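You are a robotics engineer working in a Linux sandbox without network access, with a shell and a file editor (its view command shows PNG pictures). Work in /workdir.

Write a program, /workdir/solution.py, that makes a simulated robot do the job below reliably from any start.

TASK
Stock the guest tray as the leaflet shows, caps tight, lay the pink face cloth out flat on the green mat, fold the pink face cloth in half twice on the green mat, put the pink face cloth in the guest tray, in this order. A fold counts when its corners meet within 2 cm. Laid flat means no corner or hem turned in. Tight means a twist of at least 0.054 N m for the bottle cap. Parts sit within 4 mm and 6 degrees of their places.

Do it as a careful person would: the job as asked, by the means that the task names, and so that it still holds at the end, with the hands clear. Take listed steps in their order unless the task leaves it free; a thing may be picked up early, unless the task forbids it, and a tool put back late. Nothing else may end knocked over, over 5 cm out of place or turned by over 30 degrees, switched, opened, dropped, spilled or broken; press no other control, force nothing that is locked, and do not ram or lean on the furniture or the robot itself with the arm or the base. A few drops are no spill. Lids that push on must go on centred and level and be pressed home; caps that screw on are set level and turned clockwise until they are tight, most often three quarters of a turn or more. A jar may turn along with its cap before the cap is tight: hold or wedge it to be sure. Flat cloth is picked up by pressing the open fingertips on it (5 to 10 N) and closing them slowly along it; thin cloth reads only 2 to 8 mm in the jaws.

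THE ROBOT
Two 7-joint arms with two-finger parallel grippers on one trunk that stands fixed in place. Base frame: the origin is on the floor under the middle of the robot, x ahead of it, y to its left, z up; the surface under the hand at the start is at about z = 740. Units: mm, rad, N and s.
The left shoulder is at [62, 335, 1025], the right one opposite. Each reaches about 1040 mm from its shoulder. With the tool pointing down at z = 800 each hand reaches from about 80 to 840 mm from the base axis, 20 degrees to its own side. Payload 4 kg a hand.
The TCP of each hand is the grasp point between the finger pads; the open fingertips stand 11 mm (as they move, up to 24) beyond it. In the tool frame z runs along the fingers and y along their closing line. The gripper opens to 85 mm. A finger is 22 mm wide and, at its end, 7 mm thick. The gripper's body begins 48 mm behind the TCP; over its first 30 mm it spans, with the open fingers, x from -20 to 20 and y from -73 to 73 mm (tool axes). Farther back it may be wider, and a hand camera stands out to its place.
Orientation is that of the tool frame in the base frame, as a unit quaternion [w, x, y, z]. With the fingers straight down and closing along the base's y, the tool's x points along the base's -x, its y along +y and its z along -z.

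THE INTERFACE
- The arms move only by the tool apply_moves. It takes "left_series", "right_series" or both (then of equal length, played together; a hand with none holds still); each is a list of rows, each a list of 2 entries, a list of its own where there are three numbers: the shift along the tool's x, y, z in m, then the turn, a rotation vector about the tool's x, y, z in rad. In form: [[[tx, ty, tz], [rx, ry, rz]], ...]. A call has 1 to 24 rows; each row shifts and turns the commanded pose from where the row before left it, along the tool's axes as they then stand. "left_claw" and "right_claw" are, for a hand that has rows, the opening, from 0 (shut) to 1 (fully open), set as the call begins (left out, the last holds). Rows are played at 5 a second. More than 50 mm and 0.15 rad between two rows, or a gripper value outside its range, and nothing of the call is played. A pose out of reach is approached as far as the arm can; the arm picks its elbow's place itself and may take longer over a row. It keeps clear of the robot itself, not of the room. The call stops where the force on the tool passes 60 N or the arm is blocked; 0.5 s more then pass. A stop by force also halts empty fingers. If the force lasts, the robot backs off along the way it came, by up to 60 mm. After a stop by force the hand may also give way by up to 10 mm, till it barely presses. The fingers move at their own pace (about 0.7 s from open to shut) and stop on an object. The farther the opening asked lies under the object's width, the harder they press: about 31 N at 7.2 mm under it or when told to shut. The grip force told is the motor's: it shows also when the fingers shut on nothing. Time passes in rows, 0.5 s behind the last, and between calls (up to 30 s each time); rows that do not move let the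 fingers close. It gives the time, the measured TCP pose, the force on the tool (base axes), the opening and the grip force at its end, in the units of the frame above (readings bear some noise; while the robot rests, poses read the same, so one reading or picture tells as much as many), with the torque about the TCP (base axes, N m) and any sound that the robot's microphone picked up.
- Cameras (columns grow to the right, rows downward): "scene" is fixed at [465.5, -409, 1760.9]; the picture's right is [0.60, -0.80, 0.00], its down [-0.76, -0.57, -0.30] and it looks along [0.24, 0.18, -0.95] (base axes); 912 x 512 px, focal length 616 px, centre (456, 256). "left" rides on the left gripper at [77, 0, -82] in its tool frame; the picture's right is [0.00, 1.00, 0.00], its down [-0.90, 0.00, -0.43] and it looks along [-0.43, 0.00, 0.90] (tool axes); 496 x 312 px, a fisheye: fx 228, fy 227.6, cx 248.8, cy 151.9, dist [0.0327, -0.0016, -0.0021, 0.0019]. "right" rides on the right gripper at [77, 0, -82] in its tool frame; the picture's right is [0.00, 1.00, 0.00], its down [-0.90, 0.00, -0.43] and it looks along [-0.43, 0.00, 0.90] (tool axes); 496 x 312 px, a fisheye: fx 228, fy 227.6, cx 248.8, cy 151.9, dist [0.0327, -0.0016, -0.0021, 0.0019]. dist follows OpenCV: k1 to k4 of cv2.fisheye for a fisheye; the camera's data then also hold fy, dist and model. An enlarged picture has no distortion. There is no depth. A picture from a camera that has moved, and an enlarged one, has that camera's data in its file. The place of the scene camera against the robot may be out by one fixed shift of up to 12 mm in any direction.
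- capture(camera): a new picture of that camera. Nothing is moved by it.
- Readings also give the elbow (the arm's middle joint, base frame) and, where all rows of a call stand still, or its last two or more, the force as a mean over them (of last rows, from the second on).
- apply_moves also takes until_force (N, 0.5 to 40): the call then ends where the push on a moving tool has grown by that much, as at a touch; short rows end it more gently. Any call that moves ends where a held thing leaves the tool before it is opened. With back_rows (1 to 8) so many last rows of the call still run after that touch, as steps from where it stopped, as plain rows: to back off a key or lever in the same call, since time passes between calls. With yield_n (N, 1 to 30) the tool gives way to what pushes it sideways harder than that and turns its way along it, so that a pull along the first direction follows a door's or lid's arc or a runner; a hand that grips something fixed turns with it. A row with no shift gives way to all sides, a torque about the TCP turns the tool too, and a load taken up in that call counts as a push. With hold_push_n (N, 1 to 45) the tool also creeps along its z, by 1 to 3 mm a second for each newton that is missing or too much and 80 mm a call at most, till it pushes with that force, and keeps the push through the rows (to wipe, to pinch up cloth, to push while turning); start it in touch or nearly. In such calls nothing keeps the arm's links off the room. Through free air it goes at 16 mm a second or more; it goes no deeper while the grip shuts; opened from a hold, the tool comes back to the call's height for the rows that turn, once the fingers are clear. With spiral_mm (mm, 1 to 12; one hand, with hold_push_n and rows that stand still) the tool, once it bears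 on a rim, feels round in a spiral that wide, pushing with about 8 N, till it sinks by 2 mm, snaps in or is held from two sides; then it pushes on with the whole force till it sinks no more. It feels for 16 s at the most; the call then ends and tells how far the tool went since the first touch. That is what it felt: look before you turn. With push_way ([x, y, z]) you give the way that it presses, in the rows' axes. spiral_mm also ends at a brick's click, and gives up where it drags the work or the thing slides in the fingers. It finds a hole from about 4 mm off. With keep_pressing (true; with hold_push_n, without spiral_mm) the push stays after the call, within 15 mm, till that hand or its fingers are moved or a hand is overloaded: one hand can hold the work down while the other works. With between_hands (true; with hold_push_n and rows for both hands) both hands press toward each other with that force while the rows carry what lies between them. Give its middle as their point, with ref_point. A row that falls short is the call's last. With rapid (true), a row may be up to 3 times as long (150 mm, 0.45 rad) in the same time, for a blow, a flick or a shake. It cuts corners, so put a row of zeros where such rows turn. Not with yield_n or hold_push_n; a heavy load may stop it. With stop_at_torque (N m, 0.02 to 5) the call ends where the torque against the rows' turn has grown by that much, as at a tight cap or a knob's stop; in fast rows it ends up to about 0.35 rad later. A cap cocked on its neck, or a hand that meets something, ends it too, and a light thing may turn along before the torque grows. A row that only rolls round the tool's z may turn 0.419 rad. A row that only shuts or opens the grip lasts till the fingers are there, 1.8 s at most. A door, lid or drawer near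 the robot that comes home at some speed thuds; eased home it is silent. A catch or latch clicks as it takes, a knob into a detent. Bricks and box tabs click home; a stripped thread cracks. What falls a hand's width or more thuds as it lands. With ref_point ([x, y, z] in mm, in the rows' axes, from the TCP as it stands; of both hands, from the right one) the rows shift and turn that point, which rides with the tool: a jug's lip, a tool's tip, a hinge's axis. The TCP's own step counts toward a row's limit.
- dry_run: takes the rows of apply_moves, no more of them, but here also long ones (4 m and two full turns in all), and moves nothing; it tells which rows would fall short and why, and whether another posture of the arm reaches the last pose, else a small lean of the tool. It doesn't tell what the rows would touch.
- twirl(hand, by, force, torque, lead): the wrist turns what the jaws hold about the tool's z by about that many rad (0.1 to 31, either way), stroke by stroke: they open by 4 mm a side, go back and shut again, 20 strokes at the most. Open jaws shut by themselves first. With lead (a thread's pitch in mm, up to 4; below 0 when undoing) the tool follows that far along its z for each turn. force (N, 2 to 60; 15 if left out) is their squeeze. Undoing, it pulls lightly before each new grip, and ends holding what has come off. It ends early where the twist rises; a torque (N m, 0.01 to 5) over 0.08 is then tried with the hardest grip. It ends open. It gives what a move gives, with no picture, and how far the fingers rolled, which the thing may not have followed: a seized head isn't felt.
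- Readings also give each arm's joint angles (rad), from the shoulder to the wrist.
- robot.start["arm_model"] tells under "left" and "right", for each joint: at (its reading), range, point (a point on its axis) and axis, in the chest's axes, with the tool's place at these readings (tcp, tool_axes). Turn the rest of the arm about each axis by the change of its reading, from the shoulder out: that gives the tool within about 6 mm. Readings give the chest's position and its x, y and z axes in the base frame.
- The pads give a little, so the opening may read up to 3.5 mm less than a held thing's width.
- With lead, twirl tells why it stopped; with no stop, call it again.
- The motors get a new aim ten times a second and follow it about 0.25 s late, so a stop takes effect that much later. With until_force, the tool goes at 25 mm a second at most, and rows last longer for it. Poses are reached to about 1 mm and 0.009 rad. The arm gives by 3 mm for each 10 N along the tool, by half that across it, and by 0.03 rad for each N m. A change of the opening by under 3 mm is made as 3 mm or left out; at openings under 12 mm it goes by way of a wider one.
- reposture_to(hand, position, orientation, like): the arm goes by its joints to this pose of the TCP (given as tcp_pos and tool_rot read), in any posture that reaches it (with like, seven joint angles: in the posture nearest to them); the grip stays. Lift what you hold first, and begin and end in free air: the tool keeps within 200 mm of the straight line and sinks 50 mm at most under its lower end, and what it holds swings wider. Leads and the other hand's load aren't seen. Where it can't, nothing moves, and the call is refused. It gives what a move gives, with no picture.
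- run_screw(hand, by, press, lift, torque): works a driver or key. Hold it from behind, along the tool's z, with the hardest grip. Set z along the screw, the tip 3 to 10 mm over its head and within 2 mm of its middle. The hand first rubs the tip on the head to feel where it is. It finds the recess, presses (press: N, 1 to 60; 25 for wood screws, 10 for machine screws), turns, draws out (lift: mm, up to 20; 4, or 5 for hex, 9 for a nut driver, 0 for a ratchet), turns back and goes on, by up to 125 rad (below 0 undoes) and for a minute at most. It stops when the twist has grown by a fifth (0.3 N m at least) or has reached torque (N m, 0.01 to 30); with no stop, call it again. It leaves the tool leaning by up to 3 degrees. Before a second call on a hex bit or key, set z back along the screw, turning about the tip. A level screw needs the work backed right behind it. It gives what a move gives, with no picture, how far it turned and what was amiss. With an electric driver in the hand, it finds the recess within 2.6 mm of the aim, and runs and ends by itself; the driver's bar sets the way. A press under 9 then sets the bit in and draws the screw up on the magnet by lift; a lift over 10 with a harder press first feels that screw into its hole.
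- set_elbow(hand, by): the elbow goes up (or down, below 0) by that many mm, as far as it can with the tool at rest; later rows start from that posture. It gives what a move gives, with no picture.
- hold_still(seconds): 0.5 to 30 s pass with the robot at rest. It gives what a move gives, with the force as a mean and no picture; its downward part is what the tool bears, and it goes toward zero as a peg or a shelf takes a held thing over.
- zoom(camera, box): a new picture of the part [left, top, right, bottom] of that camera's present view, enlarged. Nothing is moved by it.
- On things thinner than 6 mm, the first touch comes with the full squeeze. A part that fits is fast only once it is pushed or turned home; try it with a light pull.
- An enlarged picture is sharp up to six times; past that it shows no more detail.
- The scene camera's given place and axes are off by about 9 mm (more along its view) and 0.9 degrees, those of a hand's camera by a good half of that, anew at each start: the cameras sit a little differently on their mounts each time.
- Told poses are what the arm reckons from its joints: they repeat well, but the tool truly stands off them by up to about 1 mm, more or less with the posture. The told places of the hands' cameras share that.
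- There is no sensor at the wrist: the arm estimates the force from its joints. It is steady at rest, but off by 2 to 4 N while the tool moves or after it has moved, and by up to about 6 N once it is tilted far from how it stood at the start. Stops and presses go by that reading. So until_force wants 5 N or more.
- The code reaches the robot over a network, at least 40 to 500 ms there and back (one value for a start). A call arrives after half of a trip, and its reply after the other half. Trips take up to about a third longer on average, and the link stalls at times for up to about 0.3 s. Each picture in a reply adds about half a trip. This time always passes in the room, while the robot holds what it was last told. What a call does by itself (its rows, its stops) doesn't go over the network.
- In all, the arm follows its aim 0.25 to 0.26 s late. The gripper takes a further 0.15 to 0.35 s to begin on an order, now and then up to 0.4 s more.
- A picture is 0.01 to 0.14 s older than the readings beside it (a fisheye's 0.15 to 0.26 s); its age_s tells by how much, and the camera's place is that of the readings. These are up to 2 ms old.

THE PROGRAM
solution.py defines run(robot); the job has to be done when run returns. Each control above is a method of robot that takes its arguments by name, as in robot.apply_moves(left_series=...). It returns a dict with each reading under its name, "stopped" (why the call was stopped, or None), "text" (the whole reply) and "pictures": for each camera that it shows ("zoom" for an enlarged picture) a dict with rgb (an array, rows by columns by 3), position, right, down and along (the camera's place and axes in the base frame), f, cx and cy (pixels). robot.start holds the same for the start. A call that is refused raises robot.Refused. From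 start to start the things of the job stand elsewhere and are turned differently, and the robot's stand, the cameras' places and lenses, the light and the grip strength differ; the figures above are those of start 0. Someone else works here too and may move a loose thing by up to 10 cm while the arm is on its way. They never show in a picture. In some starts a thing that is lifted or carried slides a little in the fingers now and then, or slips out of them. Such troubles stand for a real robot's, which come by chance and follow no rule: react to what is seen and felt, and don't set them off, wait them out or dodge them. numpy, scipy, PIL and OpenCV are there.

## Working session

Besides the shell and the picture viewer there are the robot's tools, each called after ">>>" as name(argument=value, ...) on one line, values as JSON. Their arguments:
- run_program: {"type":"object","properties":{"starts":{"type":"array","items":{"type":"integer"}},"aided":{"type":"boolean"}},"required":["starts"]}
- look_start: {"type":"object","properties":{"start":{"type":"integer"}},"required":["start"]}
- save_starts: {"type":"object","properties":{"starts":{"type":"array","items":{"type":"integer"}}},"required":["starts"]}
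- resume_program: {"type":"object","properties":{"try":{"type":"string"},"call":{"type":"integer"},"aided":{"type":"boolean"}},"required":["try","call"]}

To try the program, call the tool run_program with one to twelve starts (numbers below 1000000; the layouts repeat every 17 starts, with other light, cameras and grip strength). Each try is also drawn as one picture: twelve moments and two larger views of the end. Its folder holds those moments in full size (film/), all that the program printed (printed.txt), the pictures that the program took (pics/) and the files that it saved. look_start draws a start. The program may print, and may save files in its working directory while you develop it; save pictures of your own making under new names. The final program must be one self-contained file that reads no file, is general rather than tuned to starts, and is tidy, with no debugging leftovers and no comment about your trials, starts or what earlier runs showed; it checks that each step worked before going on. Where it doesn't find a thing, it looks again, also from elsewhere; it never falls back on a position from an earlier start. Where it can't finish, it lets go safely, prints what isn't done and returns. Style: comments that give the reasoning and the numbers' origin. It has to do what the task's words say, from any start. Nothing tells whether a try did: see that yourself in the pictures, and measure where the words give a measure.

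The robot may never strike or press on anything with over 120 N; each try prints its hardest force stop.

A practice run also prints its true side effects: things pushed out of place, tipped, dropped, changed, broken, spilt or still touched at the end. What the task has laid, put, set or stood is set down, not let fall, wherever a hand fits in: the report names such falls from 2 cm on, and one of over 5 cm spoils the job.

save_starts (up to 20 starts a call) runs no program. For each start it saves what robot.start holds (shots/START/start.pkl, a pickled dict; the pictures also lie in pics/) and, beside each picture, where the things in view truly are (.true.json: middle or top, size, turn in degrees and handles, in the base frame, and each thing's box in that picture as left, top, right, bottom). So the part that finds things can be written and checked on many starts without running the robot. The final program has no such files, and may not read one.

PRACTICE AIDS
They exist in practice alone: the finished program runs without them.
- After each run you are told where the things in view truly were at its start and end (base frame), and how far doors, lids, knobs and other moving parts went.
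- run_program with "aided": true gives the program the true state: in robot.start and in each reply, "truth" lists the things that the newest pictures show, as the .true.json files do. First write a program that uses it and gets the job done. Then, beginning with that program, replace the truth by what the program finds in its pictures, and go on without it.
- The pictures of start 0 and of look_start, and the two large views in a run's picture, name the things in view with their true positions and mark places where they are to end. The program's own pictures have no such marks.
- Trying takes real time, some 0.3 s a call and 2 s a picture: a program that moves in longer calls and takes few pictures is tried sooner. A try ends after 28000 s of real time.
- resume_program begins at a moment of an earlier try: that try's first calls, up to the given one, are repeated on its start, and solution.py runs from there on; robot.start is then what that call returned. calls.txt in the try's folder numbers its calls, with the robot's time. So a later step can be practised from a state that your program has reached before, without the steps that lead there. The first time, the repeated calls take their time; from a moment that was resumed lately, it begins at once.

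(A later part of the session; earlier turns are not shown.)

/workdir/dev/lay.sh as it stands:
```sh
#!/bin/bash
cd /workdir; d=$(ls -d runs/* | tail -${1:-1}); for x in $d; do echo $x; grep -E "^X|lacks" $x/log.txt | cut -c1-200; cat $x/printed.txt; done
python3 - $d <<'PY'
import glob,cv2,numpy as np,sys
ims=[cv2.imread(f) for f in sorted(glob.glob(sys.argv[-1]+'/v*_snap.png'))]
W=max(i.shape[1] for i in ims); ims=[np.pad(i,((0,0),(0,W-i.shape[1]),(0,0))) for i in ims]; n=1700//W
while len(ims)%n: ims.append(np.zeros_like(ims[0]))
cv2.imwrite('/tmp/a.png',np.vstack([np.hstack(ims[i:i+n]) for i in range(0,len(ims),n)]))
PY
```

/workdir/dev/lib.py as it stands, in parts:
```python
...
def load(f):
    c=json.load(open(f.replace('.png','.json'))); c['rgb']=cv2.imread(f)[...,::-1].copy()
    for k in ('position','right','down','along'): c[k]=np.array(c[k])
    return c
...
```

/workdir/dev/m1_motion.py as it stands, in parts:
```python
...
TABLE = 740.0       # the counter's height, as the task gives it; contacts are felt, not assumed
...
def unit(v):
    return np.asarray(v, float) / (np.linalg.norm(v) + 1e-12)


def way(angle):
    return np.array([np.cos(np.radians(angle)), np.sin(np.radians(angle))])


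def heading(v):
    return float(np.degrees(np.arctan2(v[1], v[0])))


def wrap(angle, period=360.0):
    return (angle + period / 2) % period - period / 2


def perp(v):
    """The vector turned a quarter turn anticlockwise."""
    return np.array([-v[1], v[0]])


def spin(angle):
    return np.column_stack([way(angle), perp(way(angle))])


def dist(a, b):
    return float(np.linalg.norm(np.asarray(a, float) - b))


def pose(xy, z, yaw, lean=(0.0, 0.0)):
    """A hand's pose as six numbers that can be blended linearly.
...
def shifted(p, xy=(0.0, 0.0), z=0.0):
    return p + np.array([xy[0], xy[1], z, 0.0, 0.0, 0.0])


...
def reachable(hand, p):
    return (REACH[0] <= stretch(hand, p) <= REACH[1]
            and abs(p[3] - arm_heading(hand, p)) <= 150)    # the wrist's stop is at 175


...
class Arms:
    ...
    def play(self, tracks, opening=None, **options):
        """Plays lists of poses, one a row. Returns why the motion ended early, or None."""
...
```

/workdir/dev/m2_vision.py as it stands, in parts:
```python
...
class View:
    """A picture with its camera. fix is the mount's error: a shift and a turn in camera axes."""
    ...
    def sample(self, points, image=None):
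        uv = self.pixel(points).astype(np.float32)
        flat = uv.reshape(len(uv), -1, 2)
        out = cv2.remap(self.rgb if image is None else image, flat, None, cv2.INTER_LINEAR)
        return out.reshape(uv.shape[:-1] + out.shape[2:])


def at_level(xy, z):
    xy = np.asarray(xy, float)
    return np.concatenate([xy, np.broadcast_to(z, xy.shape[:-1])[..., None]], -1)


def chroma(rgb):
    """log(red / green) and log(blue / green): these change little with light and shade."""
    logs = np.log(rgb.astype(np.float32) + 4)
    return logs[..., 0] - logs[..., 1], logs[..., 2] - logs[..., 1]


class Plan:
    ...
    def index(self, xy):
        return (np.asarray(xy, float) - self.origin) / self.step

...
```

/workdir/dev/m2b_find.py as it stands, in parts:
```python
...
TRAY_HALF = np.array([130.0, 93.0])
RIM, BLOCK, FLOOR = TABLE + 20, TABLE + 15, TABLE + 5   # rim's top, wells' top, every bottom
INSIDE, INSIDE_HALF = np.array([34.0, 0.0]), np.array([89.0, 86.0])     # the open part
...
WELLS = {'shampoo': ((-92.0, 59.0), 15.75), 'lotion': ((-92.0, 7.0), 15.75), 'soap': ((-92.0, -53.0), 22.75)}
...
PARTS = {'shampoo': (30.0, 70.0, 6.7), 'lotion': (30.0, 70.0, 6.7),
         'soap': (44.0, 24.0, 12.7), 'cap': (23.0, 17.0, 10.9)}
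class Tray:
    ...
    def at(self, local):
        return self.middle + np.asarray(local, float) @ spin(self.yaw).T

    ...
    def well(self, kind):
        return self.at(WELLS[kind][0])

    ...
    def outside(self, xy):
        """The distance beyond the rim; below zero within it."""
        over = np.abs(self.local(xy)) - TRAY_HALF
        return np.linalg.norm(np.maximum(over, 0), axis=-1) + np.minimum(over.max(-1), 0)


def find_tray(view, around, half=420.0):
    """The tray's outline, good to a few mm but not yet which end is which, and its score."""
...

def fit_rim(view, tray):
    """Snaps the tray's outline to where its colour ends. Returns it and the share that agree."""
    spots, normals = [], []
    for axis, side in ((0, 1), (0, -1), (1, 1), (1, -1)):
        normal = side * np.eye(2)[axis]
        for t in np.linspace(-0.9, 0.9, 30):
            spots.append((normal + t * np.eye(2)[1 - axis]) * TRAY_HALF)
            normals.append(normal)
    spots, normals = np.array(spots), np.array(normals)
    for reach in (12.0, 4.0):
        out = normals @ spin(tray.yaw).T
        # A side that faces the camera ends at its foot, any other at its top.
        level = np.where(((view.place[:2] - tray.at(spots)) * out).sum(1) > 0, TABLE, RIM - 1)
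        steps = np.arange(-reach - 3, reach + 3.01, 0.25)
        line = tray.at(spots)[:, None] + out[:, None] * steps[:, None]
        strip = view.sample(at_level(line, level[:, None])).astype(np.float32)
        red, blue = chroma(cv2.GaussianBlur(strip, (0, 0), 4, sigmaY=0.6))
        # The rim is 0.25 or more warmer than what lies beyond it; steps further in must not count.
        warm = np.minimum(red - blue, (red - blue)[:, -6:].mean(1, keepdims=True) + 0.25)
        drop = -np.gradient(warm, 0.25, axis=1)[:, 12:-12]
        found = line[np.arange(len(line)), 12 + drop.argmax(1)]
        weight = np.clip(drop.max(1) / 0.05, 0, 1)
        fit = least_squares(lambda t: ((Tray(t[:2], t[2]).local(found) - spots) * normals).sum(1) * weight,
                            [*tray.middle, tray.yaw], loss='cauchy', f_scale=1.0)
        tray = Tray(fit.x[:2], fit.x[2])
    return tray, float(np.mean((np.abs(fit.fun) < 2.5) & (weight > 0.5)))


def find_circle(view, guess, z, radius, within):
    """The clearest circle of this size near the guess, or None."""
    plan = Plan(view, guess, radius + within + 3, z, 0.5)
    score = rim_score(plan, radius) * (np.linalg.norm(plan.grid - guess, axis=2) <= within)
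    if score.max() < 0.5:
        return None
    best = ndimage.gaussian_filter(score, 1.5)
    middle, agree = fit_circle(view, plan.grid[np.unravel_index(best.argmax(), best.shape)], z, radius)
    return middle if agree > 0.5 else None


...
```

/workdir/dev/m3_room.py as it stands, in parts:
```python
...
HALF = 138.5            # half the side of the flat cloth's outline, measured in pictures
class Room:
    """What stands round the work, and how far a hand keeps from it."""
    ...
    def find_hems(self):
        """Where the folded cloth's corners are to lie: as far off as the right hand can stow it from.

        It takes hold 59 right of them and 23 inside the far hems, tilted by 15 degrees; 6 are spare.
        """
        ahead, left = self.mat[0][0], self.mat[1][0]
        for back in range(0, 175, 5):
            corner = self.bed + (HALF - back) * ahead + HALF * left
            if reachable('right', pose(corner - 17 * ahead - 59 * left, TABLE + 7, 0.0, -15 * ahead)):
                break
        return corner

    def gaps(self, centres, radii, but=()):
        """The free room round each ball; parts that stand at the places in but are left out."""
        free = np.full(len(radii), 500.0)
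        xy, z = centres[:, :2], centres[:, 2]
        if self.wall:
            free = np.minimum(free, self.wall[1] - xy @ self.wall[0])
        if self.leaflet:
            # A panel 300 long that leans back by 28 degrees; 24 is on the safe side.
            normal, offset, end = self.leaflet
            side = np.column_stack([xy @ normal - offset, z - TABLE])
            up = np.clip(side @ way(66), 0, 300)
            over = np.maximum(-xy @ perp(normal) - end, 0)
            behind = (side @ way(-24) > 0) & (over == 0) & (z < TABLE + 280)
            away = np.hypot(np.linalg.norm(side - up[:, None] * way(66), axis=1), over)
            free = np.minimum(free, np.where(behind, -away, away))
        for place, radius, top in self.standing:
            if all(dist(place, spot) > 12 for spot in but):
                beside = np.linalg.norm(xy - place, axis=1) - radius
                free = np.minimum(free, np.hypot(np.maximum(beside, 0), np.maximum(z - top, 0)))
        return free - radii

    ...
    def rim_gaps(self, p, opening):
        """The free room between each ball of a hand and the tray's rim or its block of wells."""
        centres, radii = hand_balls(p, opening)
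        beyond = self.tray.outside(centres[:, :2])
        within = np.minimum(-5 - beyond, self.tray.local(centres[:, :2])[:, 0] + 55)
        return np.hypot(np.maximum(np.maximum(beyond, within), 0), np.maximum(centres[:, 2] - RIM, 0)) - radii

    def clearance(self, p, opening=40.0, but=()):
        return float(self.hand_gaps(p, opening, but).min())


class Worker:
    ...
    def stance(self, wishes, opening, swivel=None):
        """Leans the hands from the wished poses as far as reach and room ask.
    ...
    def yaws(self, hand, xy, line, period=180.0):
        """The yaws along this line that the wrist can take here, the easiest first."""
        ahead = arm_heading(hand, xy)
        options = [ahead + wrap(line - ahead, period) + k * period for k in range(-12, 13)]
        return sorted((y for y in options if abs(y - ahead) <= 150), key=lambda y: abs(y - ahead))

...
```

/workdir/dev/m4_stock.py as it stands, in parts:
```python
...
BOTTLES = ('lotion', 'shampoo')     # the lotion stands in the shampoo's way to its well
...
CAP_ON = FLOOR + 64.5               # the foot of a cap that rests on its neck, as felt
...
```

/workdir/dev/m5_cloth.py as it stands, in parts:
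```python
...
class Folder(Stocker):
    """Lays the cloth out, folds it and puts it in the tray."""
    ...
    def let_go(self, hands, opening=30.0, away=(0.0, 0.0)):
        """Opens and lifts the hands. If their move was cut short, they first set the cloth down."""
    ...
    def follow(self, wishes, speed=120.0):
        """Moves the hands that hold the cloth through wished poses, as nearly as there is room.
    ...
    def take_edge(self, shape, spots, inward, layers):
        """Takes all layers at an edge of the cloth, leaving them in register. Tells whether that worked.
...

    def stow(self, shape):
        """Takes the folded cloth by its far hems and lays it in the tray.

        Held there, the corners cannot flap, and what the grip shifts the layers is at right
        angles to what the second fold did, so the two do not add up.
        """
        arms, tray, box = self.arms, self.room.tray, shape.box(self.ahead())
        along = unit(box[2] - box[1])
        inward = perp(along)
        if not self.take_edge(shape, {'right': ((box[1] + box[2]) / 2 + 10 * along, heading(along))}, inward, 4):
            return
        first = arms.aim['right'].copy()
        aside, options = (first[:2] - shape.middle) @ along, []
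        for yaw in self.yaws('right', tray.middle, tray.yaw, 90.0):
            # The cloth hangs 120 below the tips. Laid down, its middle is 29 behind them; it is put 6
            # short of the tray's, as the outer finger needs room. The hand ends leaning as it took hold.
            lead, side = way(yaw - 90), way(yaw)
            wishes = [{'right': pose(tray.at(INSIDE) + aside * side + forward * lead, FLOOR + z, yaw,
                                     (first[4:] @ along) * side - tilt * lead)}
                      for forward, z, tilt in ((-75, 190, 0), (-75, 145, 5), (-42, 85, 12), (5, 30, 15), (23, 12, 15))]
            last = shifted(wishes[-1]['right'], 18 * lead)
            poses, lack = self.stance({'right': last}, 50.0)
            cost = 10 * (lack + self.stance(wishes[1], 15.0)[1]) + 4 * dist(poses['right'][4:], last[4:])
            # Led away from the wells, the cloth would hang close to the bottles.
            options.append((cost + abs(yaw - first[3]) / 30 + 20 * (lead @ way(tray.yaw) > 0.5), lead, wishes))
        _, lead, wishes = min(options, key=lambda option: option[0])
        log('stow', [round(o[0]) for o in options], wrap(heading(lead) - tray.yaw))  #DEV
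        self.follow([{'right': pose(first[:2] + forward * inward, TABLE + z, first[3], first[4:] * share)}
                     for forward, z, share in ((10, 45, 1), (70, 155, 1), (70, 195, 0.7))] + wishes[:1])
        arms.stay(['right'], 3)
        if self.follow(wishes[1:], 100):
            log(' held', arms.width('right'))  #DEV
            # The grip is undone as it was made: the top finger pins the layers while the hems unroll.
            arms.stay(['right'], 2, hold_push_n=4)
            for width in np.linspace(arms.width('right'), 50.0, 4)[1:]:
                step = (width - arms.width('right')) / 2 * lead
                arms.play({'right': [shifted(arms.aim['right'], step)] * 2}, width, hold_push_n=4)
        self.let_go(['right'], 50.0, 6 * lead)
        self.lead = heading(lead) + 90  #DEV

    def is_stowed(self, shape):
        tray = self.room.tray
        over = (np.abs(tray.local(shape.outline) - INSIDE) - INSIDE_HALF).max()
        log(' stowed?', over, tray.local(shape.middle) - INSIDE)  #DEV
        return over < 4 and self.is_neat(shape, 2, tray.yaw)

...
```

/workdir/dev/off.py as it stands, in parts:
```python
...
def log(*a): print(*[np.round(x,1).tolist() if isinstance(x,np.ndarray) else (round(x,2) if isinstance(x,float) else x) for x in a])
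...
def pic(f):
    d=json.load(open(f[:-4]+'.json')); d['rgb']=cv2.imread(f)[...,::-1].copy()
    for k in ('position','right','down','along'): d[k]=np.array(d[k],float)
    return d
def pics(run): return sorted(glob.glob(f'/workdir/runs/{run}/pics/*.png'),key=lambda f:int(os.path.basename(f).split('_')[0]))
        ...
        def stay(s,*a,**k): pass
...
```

>>> resume_program(try="061_start1714", call=482, aided=true)

```text
start 1714: the program ran to its end; ended at 840 s after 32 calls; force stops 0; side effects: none; picture: runs/072_start1714/film.png
truly, at the start (base frame, mm): guest tray middle [450.0, -359.0, 750.0], turned 151.0 degrees; little shampoo bottle middle [355.0, -359.0, 780.0], turned 151.0 degrees; little lotion bottle middle [441.0, -407.0, 780.0], turned 151.0 degrees; round soap middle [402.0, -285.0, 757.0], turned 151.0 degrees; bottle cap middle [425.0, -345.0, 753.0], turned 151.0 degrees; bottle cap middle [491.0, -325.0, 753.0], turned 151.0 degrees; pink face cloth middle [819.0, -380.0, 762.0], its own corners [[859.0, -324.0, 743.0], [769.0, -363.0, 743.0], [776.0, -517.0, 743.0], [925.0, -342.0, 744.0]], 33% lying open; green mat top [640.0, -115.0, 740.0], turned -90.0 degrees; guest tray inside top [420.0, -343.0, 745.0], turned 151.0 degrees; yellow t-shirt middle [624.0, 154.0, 763.0], its own corners (two of the hem, then the upper outer ends) [[535.0, 135.0, 742.0], [605.0, 76.0, 755.0], [679.0, 67.0, 751.0], [589.0, 256.0, 741.0]], the middle of its top edge [731.0, 122.0, 754.0], 24% lying open; guest tray leaflet middle [931.0, -40.0, 873.0], turned -84.0 degrees
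truly, at the end (base frame, mm): guest tray middle [455.0, -355.0, 750.0], turned 152.0 degrees; little shampoo bottle middle [507.0, -451.0, 780.0], turned 152.0 degrees; little lotion bottle middle [532.0, -405.0, 780.0], turned 152.0 degrees; round soap middle [560.0, -352.0, 757.0], turned 151.0 degrees; bottle cap middle [532.0, -405.0, 814.0], turned -29.0 degrees; bottle cap middle [507.0, -451.0, 814.0], turned -29.0 degrees; pink face cloth middle [435.0, -334.0, 758.0], its own corners [[526.0, -311.0, 755.0], [524.0, -306.0, 763.0], [520.0, -316.0, 772.0], [521.0, -305.0, 748.0]], 25% lying open; green mat top [640.0, -115.0, 740.0], turned -90.0 degrees; guest tray inside top [425.0, -339.0, 745.0], turned 152.0 degrees; yellow t-shirt middle [624.0, 154.0, 763.0], its own corners (two of the hem, then the upper outer ends) [[535.0, 135.0, 742.0], [605.0, 76.0, 755.0], [679.0, 67.0, 751.0], [589.0, 256.0, 741.0]], the middle of its top edge [731.0, 122.0, 754.0], 24% lying open
```

```bash
cd /workdir; bash dev/lay.sh
```

```text
runs/072_start1714
X var {'left': 1, 'steps': 0, 'roll': 1, 'aside': 0, 'skip': ('hang', 'shut', 'open'), 'path': ((-125, 190, 0, 0), (-125, 116, 0, 0), (-60, 105, 8, 0), (-15, 72, 12, 0), (20, 32, 15, 0), (48, 12, 15, 
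X before   side/lead [[-6, 1], [1, 2], [3, 0], [-3, -2]] z [3, 10, 18, 26] spread 9 w 84.80 from tip [389, 200] 180 [-0.0, 0.0]
X stow [(1, 90), (60, -180), (40, 0)] lead -118.00 first [-1.2, 0.4, 15.3]
X laid     side/lead [[-4, -4], [2, -1], [-2, -5], [0, 6]] z [8, 15, 23, 32] spread 11 w 10.70 from tip [71, -88] 16 [0.0, -15.0]
X end      side/lead [[-5, -4], [2, -1], [-2, -5], [-1, 6]] z [8, 15, 23, 32] spread 11 w 70.80 from tip [72, -112] 74 [0.0, -15.0]
```

View /tmp/a.png

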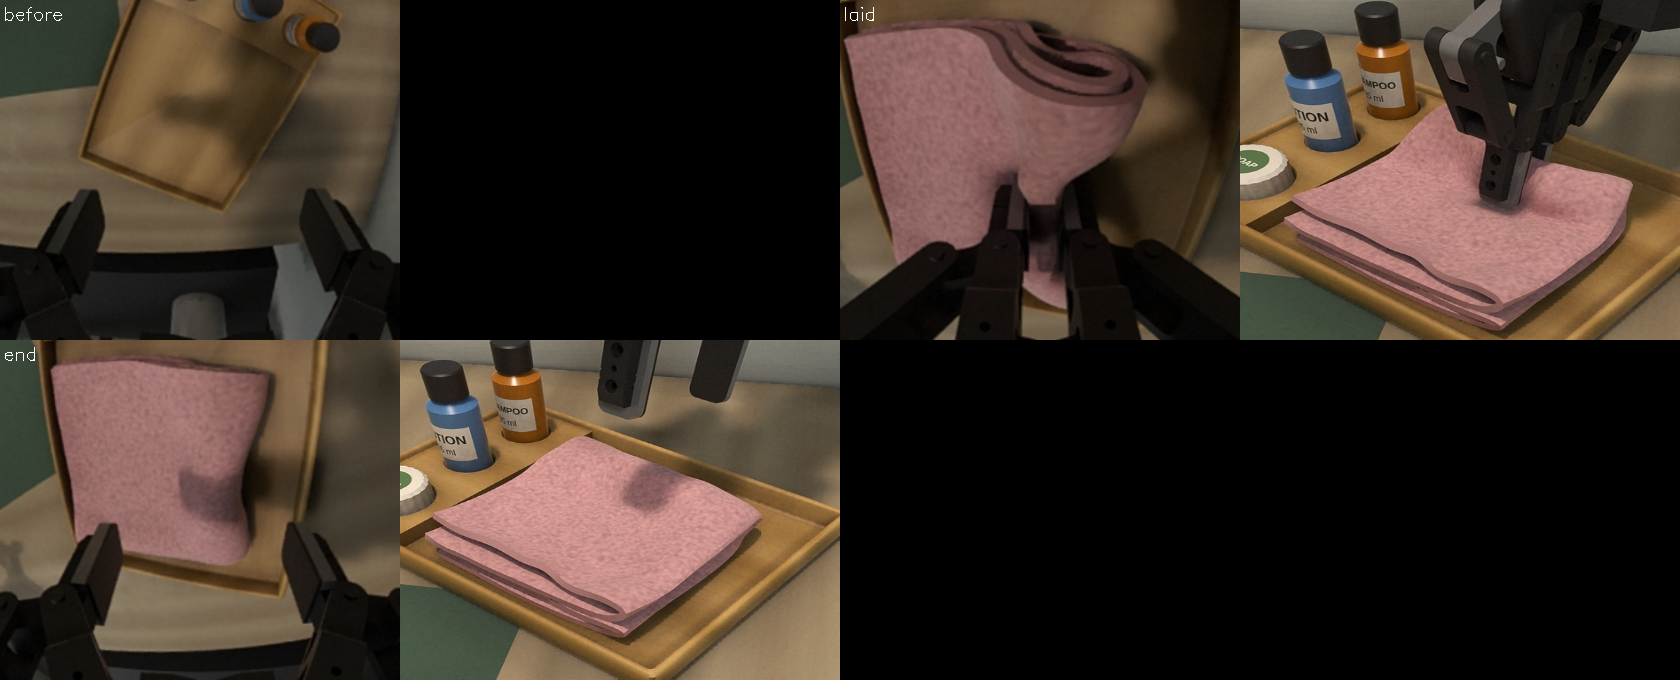

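```bash
cd /workdir; mkdir -p dev_bak6; cp dev/*.py dev/*.sh dev_bak6/
python3 - <<'EOF'
import re
s=open('dev/m5_cloth.py').read()
a=s.index('    def stow(self, shape):'); b=s.index('    def is_stowed')
new='''    def stow(self, shape):
        """Takes the folded cloth by the crease of the second fold, where the layers are joined, to the tray."""
        arms, tray, box = self.arms, self.room.tray, shape.box(self.ahead())
        along = unit(box[1] - box[0])
        inward = perp(along)
        if not self.take_edge(shape, {'right': ((box[0] + box[1]) / 2, heading(along))}, inward, 4):
            return
        first = arms.aim['right'].copy()
        aside, options = (first[:2] - shape.middle) @ along, []
        for yaw in self.yaws('right', tray.middle, tray.yaw, 90.0):
            # The hems hang 115 below the tips and splay. They start outside the rim, which brushes them
            # all backward, so that none is tucked under. Bending down leaves the top layers 30 ahead of
            # the bottom ones; the tips go that much too far and push them back.
            lead, side = way(yaw - 90), way(yaw)
            wishes = [{'right': pose(tray.at(INSIDE) + aside * side + forward * lead, FLOOR + z, yaw,
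                                     (first[4:] @ along) * side - tilt * lead)}
                      for forward, z, tilt in ((-125, 190, 0), (-125, 116, 0), (-56, 105, 8), (-9, 72, 12),
                                               (27, 32, 15), (55, 12, 15), (23, 10, 15))]
            opened = {'right': shifted(wishes[-1]['right'], 18 * lead)}
            cost = abs(yaw - first[3]) / 30
            for wish, opening in ((wishes[0], 15.0), (wishes[1], 15.0), (wishes[-2], 15.0), (opened, 50.0)):
                poses, lack = self.stance(wish, opening)
                cost += 10 * lack + 2 * dist(poses['right'][4:], wish['right'][4:])
            if lead @ way(tray.yaw) < 0.5:      # or the cloth would be drawn over the bottles
                options.append((cost, lead, wishes))
        _, lead, wishes = min(options, key=lambda option: option[0])
        log('stow', [(round(o[0]), round(wrap(heading(o[1]) - tray.yaw))) for o in options], wrap(heading(lead) - tray.yaw))  #DEV
        self.follow([{'right': pose(first[:2] + forward * inward, TABLE + z, first[3], first[4:] * share)}
                     for forward, z, share in ((10, 45, 1), (70, 155, 1), (70, 195, 0.7))] + wishes[:1])
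        arms.stay(['right'], 3)
        if self.follow(wishes[1:], 100):
            log(' held', arms.width('right'))  #DEV
            # The grip is undone as it was made: the top finger pins the layers while the crease unrolls.
            arms.stay(['right'], 2, hold_push_n=4)
            for width in np.linspace(arms.width('right'), 50.0, 4)[1:]:
                step = (width - arms.width('right')) / 2 * lead
                arms.play({'right': [shifted(arms.aim['right'], step)] * 2}, width, hold_push_n=4)
        self.let_go(['right'], 50.0, 6 * lead)
        self.lead = heading(lead) + 180  #DEV

'''
s=s[:a]+new+s[b:]
open('dev/m5_cloth.py','w').write(s)
s=open('dev/m3_room.py').read()
a=s.index('        """Where the folded cloth\'s corners are to lie: as far off'); b=s.index('    def gaps(self')
s=s[:a]+'''        """Where the folded cloth's corners are to lie: as far off as the right hand can end the second fold.

        Its tips are then 65 nearer than the corners and 43 to their right, and trail by 25 degrees; 20 are spare.
        """
        ahead, left = self.mat[0][0], self.mat[1][0]
        for back in range(0, 175, 5):
            corner = self.bed + (HALF - back) * ahead + HALF * left
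            if reachable('right', pose(corner - 45 * ahead - 43 * left, TABLE + 35, 0.0, -25 * left)):
                break
        return corner

'''+s[b:]
open('dev/m3_room.py','w').write(s)
EOF
cat > /tmp/t2.py <<'EOF'
exec(open('/workdir/dev/off.py').read())
R=pickle.load(open('/tmp/rooms.pkl','rb'))
for run,(rd,fix) in sorted(R.items(),key=lambda kv:int(kv[0].split('start')[1])%17):
    w=Folder.__new__(Folder); w.room=Room(); w.room.__dict__.update(rd); tray=w.room.tray=Tray(*rd['tray'])
    w.room.standing=[(tray.well(k), PARTS[k][0] / 2, CAP_ON + 17 if k in BOTTLES else FLOOR + 24) for k in WELLS]
    old=w.room.hems; new=w.room.find_hems(); ah=w.room.mat[0][0]
    out=[]
    for yaw in w.yaws('right', tray.middle, tray.yaw, 90.0):
        lead, side = way(yaw - 90), way(yaw)
        wishes = [{'right': pose(tray.at(INSIDE) + forward * lead, FLOOR + z, yaw, - tilt * lead)}
                      for forward, z, tilt in ((-125, 190, 0), (-125, 116, 0), (-56, 105, 8), (-9, 72, 12),
                                               (27, 32, 15), (55, 12, 15), (23, 10, 15))]
        opened = {'right': shifted(wishes[-1]['right'], 18 * lead)}
        c=[]
        for wish, opening in ((wishes[0], 15.0), (wishes[1], 15.0), (wishes[-2], 15.0), (opened, 50.0)):
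            poses, lack = w.stance(wish, opening); c.append(f"{lack:.0f}/{dist(poses['right'][4:], wish['right'][4:]):.0f}")
        if lead@way(tray.yaw)<.5: out.append(f"lead {wrap(heading(lead)-tray.yaw):.0f} yaw {yaw:.0f}: "+' '.join(c))
    print(run,int(run.split('start')[1])%17,tray.middle.round(),round(tray.yaw),'back',round(HALF-(old-w.room.bed)@ah),round(HALF-(new-w.room.bed)@ah),' | '.join(out))
EOF
python3 /tmp/t2.py
```

```text
061_start1700 0 [ 530. -300.] 70 back 135 120 lead -180 yaw -20: 0/0 0/0 0/26 0/19 | lead -90 yaw 70: 0/0 0/0 0/0 0/0 | lead 90 yaw -110: 0/0 0/0 0/0 0/0
057_start290 1 [ 460. -379.] 198 back 135 120 lead 90 yaw 18: 0/0 0/0 0/0 0/0 | lead -180 yaw 108: 0/0 0/0 0/26 0/19
061_start1701 1 [ 462. -380.] 199 back 135 115 lead 90 yaw 19: 0/0 0/0 0/0 0/0 | lead -180 yaw 109: 0/0 0/0 0/26 0/19
061_start1702 2 [ 545. -384.] 69 back 165 130 lead -180 yaw -21: 0/0 0/0 0/26 0/19 | lead -90 yaw 69: 0/0 0/0 0/0 0/0 | lead 90 yaw -111: 0/0 0/0 0/0 0/0
061_start1703 3 [ 507. -358.] 306 back 135 120 lead -90 yaw -54: 0/0 0/0 0/0 0/0 | lead 90 yaw 126: 0/0 0/0 0/0 0/0 | lead -180 yaw -144: 0/0 0/0 0/26 0/19
061_start1704 4 [ 453. -432.] 195 back 135 120 lead 90 yaw 15: 0/0 0/0 0/9 0/6 | lead -180 yaw 105: 0/0 0/0 0/26 0/19
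061_start1705 5 [ 552. -373.] 272 back 115 80 lead -90 yaw -88: 0/0 0/0 0/0 0/0 | lead 90 yaw 92: 0/0 0/0 0/0 0/0
061_start1706 6 [ 454. -336.] 138 back 135 120 lead 90 yaw -42: 0/0 0/0 0/0 0/0 | lead -180 yaw 48: 0/0 0/0 0/26 0/19 | lead -90 yaw 138: 4/0 4/0 0/0 0/0
057_start296 7 [ 532. -357.] 96 back 90 55 lead -180 yaw 6: 0/0 0/0 0/26 0/19 | lead 90 yaw -84: 0/0 0/0 0/0 0/0 | lead -90 yaw 96: 0/0 0/0 0/0 0/0
061_start1707 7 [ 533. -359.] 97 back 90 55 lead -180 yaw 7: 0/0 0/0 0/26 0/19 | lead 90 yaw -83: 0/0 0/0 0/0 0/0 | lead -90 yaw 97: 0/0 0/0 0/0 0/0
057_start297 8 [ 483. -410.] 190 back 135 120 lead 90 yaw 10: 0/0 0/0 0/5 0/2 | lead -180 yaw 100: 0/0 0/0 0/26 0/19
057_start298 9 [ 541. -324.] 189 back 140 120 lead 90 yaw 9: 0/0 0/0 0/0 0/0 | lead -180 yaw 99: 0/0 0/0 0/26 0/19
057_start299 10 [ 484. -408.] 104 back 135 120 lead -180 yaw 14: 0/0 0/0 0/26 0/19 | lead 90 yaw -76: 0/0 0/0 0/0 0/0 | lead -90 yaw 104: 0/0 0/0 0/0 0/0
061_start1711 11 [ 554. -536.] 124 back 145 95 lead 90 yaw -56: 0/0 0/0 0/0 0/0 | lead -180 yaw 34: 0/0 0/0 0/26 0/19 | lead -90 yaw 124: 8/0 8/0 0/0 0/0
061_start1712 12 [ 496. -413.] 33 back 110 95 lead -90 yaw 33: 0/0 0/0 0/0 0/0 | lead -180 yaw -57: 0/0 0/0 0/22 0/19 | lead 90 yaw -147: 0/0 0/0 0/0 0/0
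057_start302 13 [ 488. -389.] 56 back 105 80 lead -180 yaw -34: 0/0 0/0 0/26 0/19 | lead -90 yaw 56: 0/0 0/0 0/0 0/0 | lead 90 yaw -124: 0/0 0/0 0/0 0/0
057_start303 14 [ 450. -359.] 151 back 135 115 lead 90 yaw -29: 0/0 0/0 0/0 0/0 | lead -180 yaw 61: 0/0 0/0 0/26 0/19
061_start1714 14 [ 447. -359.] 151 back 135 120 lead 90 yaw -29: 0/0 0/0 0/0 0/0 | lead -180 yaw 61: 0/0 0/0 0/26 0/19
061_start1715 15 [ 483. -468.] 98 back 100 50 lead -180 yaw 8: 0/0 0/0 0/26 0/19 | lead 90 yaw -82: 0/0 0/0 0/0 0/0 | lead -90 yaw 98: 0/0 0/0 0/0 0/0
057_start305 16 [ 483. -415.] 234 back 135 120 lead 90 yaw 54: 0/0 0/0 0/0 0/0 | lead -90 yaw -126: 0/11 0/11 0/0 0/0
```

```bash
cd /workdir; cat > /tmp/t3.py <<'EOF'
exec(open('/workdir/dev/off.py').read())
R=pickle.load(open('/tmp/rooms.pkl','rb'))
for run,(rd,fix) in sorted(R.items(),key=lambda kv:int(kv[0].split('start')[1])%17):
    w=Folder.__new__(Folder); w.room=Room(); w.room.__dict__.update(rd); tray=w.room.tray=Tray(*rd['tray'])
    w.room.standing=[(tray.well(k), PARTS[k][0] / 2, CAP_ON + 17 if k in BOTTLES else FLOOR + 24) for k in WELLS]
    new=w.room.find_hems(); ah=w.room.mat[0][0]; le=w.room.mat[1][0]
    spot=new-69*ah-138*le
    wish={'right':pose(spot+le*23,TABLE+7,heading(ah),15*le)}
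    poses,lack=w.stance(wish,54.,swivel=6.)
    cloth=np.array([new-a*ah-b*le for a in np.linspace(0,138,8) for b in np.linspace(0,138,8)])
    print(run,int(run.split('start')[1])%17,spot.round(),'lack',round(lack,1),(poses['right']-wish['right']).round(),'clear',round(w.room.clearance(poses['right'],54.)),'rim',w.room.rim_gaps(poses['right'],54.).min().round(),'cloth-tray',tray.outside(cloth).min().round())
EOF
python3 /tmp/t3.py; ls runs/061_start1714/pics | tail -32; cat /tmp/t1.py
```

```text
061_start1700 0 [ 586. -111.] lack 0.0 [-0.  1. -4.  0.  0.  0.] clear 20 rim 30.0 cloth-tray 42.0
057_start290 1 [ 587. -113.] lack 0.0 [-0.  1. -4.  0.  0.  0.] clear 20 rim 90.0 cloth-tray 138.0
061_start1701 1 [ 591. -115.] lack 0.0 [-0.  1. -4.  0.  0.  0.] clear 20 rim 88.0 cloth-tray 135.0
061_start1702 2 [ 630. -164.] lack 0.0 [-0.  1. -4.  0.  0.  0.] clear 20 rim 59.0 cloth-tray 80.0
061_start1703 3 [ 588. -113.] lack 0.0 [-0.  1. -4.  0.  0.  0.] clear 20 rim 80.0 cloth-tray 86.0
061_start1704 4 [ 587. -111.] lack 0.0 [-0.  1. -4.  0.  0.  0.] clear 20 rim 144.0 cloth-tray 197.0
061_start1705 5 [ 629. -165.] lack 0.0 [-0.  1. -4.  0.  0.  0.] clear 20 rim 34.0 cloth-tray 76.0
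061_start1706 6 [ 588. -113.] lack 0.0 [-0.  1. -4.  0.  0.  0.] clear 20 rim 117.0 cloth-tray 117.0
057_start296 7 [ 626. -162.] lack 0.0 [ 0.  1. -4.  0.  0.  0.] clear 20 rim 25.0 cloth-tray 57.0
061_start1707 7 [ 627. -165.] lack 0.0 [-0.  1. -4.  0.  0.  0.] clear 20 rim 24.0 cloth-tray 54.0
057_start297 8 [ 586. -111.] lack 0.0 [-0.  1. -4.  0.  0.  0.] clear 20 rim 129.0 cloth-tray 185.0
057_start298 9 [ 590. -113.] lack 0.0 [-0.  1. -4.  0.  0.  0.] clear 20 rim 59.0 cloth-tray 100.0
057_start299 10 [ 589. -113.] lack 0.0 [-0.  1. -4.  0.  0.  0.] clear 20 rim 101.0 cloth-tray 145.0
061_start1711 11 [ 658. -212.] lack 0.0 [ 0.  1. -4.  0.  0.  0.] clear 20 rim 143.0 cloth-tray 168.0
061_start1712 12 [ 586. -111.] lack 0.0 [-0.  1. -4.  0.  0.  0.] clear 20 rim 103.0 cloth-tray 153.0
057_start302 13 [ 596. -115.] lack 0.0 [-0.  1. -4.  0.  0.  0.] clear 20 rim 110.0 cloth-tray 121.0
057_start303 14 [ 592. -112.] lack 0.0 [-0.  1. -4.  0.  0.  0.] clear 20 rim 140.0 cloth-tray 156.0
061_start1714 14 [ 586. -112.] lack 0.0 [ 0.  1. -4.  0.  0.  0.] clear 20 rim 140.0 cloth-tray 157.0
061_start1715 15 [ 658. -212.] lack 0.0 [-0.  1. -4.  0.  0.  0.] clear 20 rim 111.0 cloth-tray 118.0
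057_start305 16 [ 588. -113.] lack 0.0 [-0.  1. -4.  0.  0.  0.] clear 20 rim 127.0 cloth-tray 146.0
592_right.json
592_right.png
599_zoom.json
599_zoom.png
602_zoom.json
602_zoom.png
603_right.json
603_right.png
606_zoom.json
606_zoom.png
609_zoom.json
609_zoom.png
610_right.json
610_right.png
614_zoom.json
614_zoom.png
617_zoom.json
617_zoom.png
618_right.json
618_right.png
621_zoom.json
621_zoom.png
624_zoom.json
624_zoom.png
625_right.json
625_right.png
628_zoom.json
628_zoom.png
631_zoom.json
631_zoom.png
632_right.json
632_right.png
exec(open('/workdir/dev/off.py').read())
w=surveyed('061_start1702'); r=w.room
print('leaflet',r.leaflet,'bed',r.bed,'mat',r.mat_middle())
n,o,e=r.leaflet; print('end',n*o-perp(n)*e)
v=View(pic('runs/061_start1702/pics/448_zoom.png'),w.eyes.fix['right'])
plan=Plan(v,r.heap.mean(0),260,744); sh=Shape(plan,plan.outlines(plan.pink(),2500)[0])
print(sh.middle,[(np.round(c.xy),round(c.merit,2)) for c in sh.corners()],[(round(h[0],2),np.round(h[1].xy),np.round(h[2].xy)) for h in sh.hems()[:3]])
w.room.tray=Tray((430,-430),85)
def pinch(poses,*a):
    w.arms.aim=dict(poses); print('pinch',np.round(poses['right'])); return True
def follow(ws):
    prev=w.arms.aim['right']
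    for x in ws:
        p,l=w.stance(x,10.0); print(np.round(p['right']),round(l),[round(r.clearance(q,10)) for q in np.linspace(prev,p['right'],8)]); prev=p['right']
w.pinch=pinch; w.follow=follow; w.let_go=lambda *a:None
w.rearrange(sh,0)
```

```bash
cd /workdir; cat > /tmp/t4.py <<'EOF'
exec(open('/workdir/dev/off.py').read())
R=pickle.load(open('/tmp/rooms.pkl','rb'))
import inspect
src2=open('/workdir/dev/m2b_find.py').read()
def variant(k):
    g=dict(globals()); a=src2.index('def fit_rim'); b=src2.index('def find_circle')
    exec(src2[a:b].replace('/ 0.05','/ %g'%k),g); return g['fit_rim']
V=[variant(k) for k in (.05,.035,.025,.015)]
run='061_start1714'; rd,fix=R[run]; tray=Tray((455,-355),152)
rng=np.random.default_rng(0)
for f in pics(run)[-14:]:
    if 'zoom' not in f: continue
    v=View(pic(f),fix)
    good=[fr(v,tray) for fr in V]
    bad=[[round(fr(v,Tray(tray.middle+d,tray.yaw))[1],2) for d in (30*way(152),30*way(62),60*way(152),60*way(20))] for fr in V]
    t,s=find_tray(v,tray.middle,260.)
    print(os.path.basename(f),[(round(a,2),round(dist(t_.middle,tray.middle),1)) for t_,a in good],np.max(bad,1),'find',round(s,2),t and t.middle)
EOF
python3 /tmp/t4.py; python3 - <<'EOF'
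import cv2,numpy as np
ims=[cv2.resize(cv2.imread(f'/workdir/runs/061_start1714/pics/{n}.png'),(496,330)) for n in ('599_zoom','602_zoom','603_right','606_zoom','614_zoom','621_zoom')]
cv2.imwrite('/tmp/a.png',np.vstack([np.hstack(ims[:3]),np.hstack(ims[3:])]))
EOF
```

```text
602_zoom.png [(0.62, 1.3), (0.62, 1.3), (0.62, 1.3), (0.62, 1.3)] [0.46 0.46 0.48 0.56] find 0.37 [ 455. -355.]
606_zoom.png [(0.46, 1.7), (0.46, 1.7), (0.46, 1.7), (0.47, 1.7)] [0.33 0.37 0.44 0.48] find 0.33 [ 451. -355.]
609_zoom.png [(0.56, 1.2), (0.56, 1.2), (0.56, 1.2), (0.56, 1.2)] [0.42 0.42 0.46 0.5 ] find 0.3 [ 455. -355.]
614_zoom.png [(0.49, 2.3), (0.49, 2.3), (0.49, 2.3), (0.49, 2.3)] [0.33 0.35 0.37 0.39] find 0.31 [ 451. -355.]
617_zoom.png [(0.57, 1.4), (0.57, 1.4), (0.57, 1.4), (0.57, 1.4)] [0.38 0.41 0.47 0.51] find 0.29 [ 455. -355.]
621_zoom.png [(0.62, 1.4), (0.59, 1.4), (0.59, 1.4), (0.59, 1.4)] [0.38 0.42 0.45 0.44] find 0.26 [ 451. -355.]
624_zoom.png [(0.64, 1.0), (0.64, 1.0), (0.64, 1.0), (0.64, 1.0)] [0.34 0.38 0.41 0.43] find 0.35 [ 455. -355.]
628_zoom.png [(0.56, 1.6), (0.56, 1.5), (0.56, 1.5), (0.57, 1.5)] [0.37 0.39 0.43 0.46] find 0.32 [ 455. -355.]
631_zoom.png [(0.59, 1.4), (0.6, 1.4), (0.68, 1.0), (0.68, 1.0)] [0.38 0.45 0.45 0.49] find 0.37 [ 455. -355.]
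```

View /tmp/a.png

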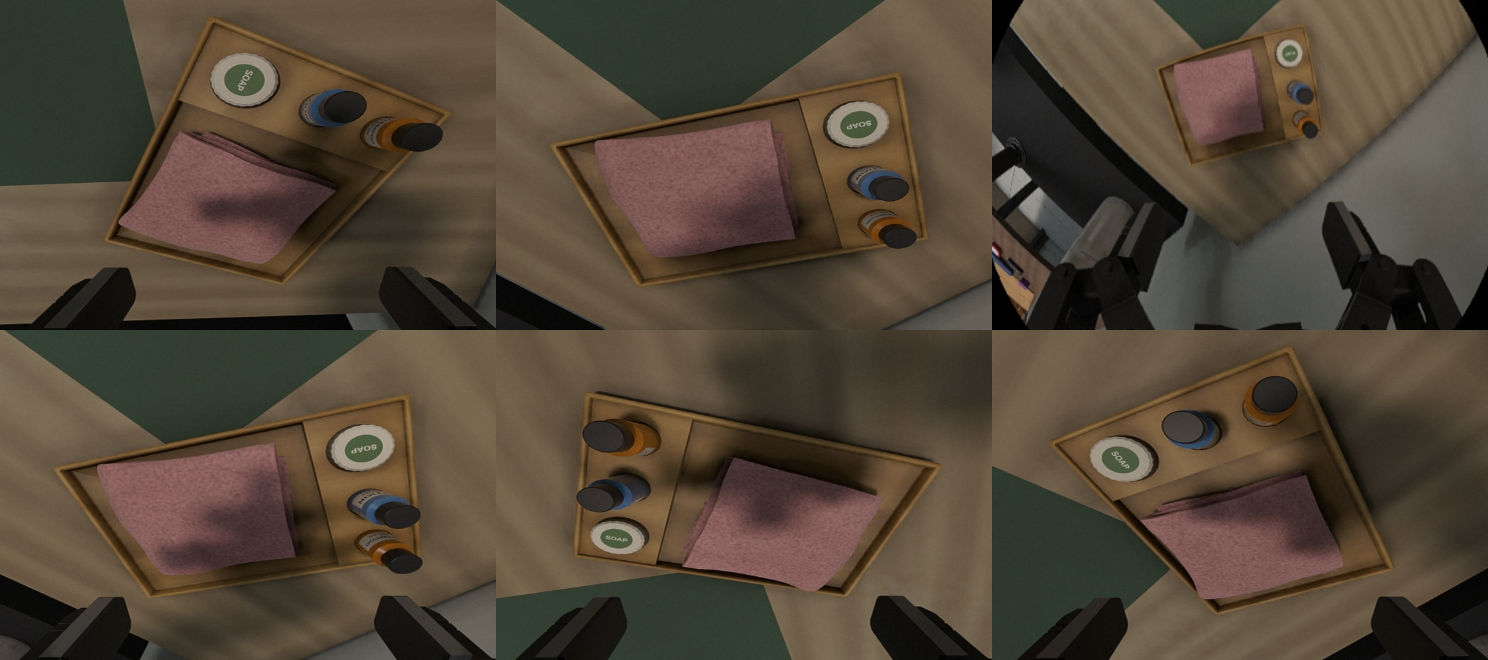

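```bash
cd /workdir; cat > /tmp/t5.py <<'EOF'
exec(open('/workdir/dev/off.py').read())
R=pickle.load(open('/tmp/rooms.pkl','rb'))
run='061_start1714'; rd,fix=R[run]; tray=Tray((455,-355),152)
ims=[]
for n in ('606_zoom','614_zoom'):
    view=View(pic(f'runs/{run}/pics/{n}.png'),fix)
    spots, normals = [], []
    for axis, side in ((0, 1), (0, -1), (1, 1), (1, -1)):
        normal = side * np.eye(2)[axis]
        for t in np.linspace(-0.9, 0.9, 30):
            spots.append((normal + t * np.eye(2)[1 - axis]) * TRAY_HALF); normals.append(normal)
    spots, normals = np.array(spots), np.array(normals)
    reach=12
    out = normals @ spin(tray.yaw).T
    level = np.where(((view.place[:2] - tray.at(spots)) * out).sum(1) > 0, TABLE, RIM - 1)
    steps = np.arange(-reach - 3, reach + 3.01, 0.25)
    line = tray.at(spots)[:, None] + out[:, None] * steps[:, None]
    strip = view.sample(at_level(line, level[:, None])).astype(np.float32)
    red, blue = chroma(cv2.GaussianBlur(strip, (0, 0), 4, sigmaY=0.6))
    w=red-blue
    warm = np.minimum(w, w[:, -6:].mean(1, keepdims=True) + 0.25)
    drop = -np.gradient(warm, 0.25, axis=1)
    a=np.clip(strip*1.6,0,255).astype(np.uint8)[...,::-1].copy()
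    for i,k in enumerate(drop[:,12:-12].argmax(1)): a[i,12+k]=(0,0,255)
    b=cv2.applyColorMap(np.clip((w-0.2)*250,0,255).astype(np.uint8),cv2.COLORMAP_JET)
    ims+= [a,b]
    print(np.round(w[[10,45,70,100]][:,::8],2)); print(level[::15], np.round(drop.max(1)[::6],3))
cv2.imwrite('/tmp/a.png',cv2.resize(np.hstack(ims),None,fx=3,fy=5,interpolation=0))
EOF
python3 /tmp/t5.py
```

```text
[[0.6  0.6  0.68 1.03 1.15 1.06 0.95 0.78 0.68 0.56 0.43 0.41 0.41 0.42
  0.43 0.43]
 [0.57 0.63 0.74 0.79 0.8  0.9  0.81 0.73 0.63 0.46 0.43 0.43 0.43 0.42
  0.42 0.41]
 [0.72 0.74 0.91 0.94 0.89 0.87 0.76 0.66 0.61 0.48 0.41 0.4  0.4  0.4
  0.4  0.4 ]
 [0.59 0.59 0.58 0.58 0.63 1.05 0.92 0.79 0.69 0.43 0.39 0.38 0.36 0.32
  0.22 0.15]]
[759. 759. 759. 759. 759. 759. 759. 759.] [0.087 0.105 0.083 0.091 0.11  0.127 0.133 0.115 0.111 0.106 0.106 0.079
 0.083 0.082 0.088 0.148 0.16  0.083 0.218 0.149]
[[0.55 0.54 0.7  1.12 1.13 1.04 0.91 0.69 0.59 0.48 0.38 0.37 0.37 0.38
  0.38 0.38]
 [0.24 0.27 0.28 0.16 0.33 0.64 0.69 0.65 0.6  0.44 0.41 0.41 0.4  0.4
  0.39 0.39]
 [0.64 0.63 0.63 0.63 0.7  0.86 0.75 0.73 0.72 0.43 0.38 0.39 0.38 0.38
  0.38 0.38]
 [0.47 0.52 0.7  0.84 1.25 1.27 0.98 0.72 0.59 0.37 0.17 0.1  0.06 0.05
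  0.03 0.03]]
[759. 759. 759. 759. 759. 759. 759. 759.] [0.064 0.084 0.079 0.09  0.109 0.116 0.104 0.006 0.126 0.057 0.167 0.206
 0.174 0.145 0.177 0.097 0.087 0.169 0.167 0.063]
```

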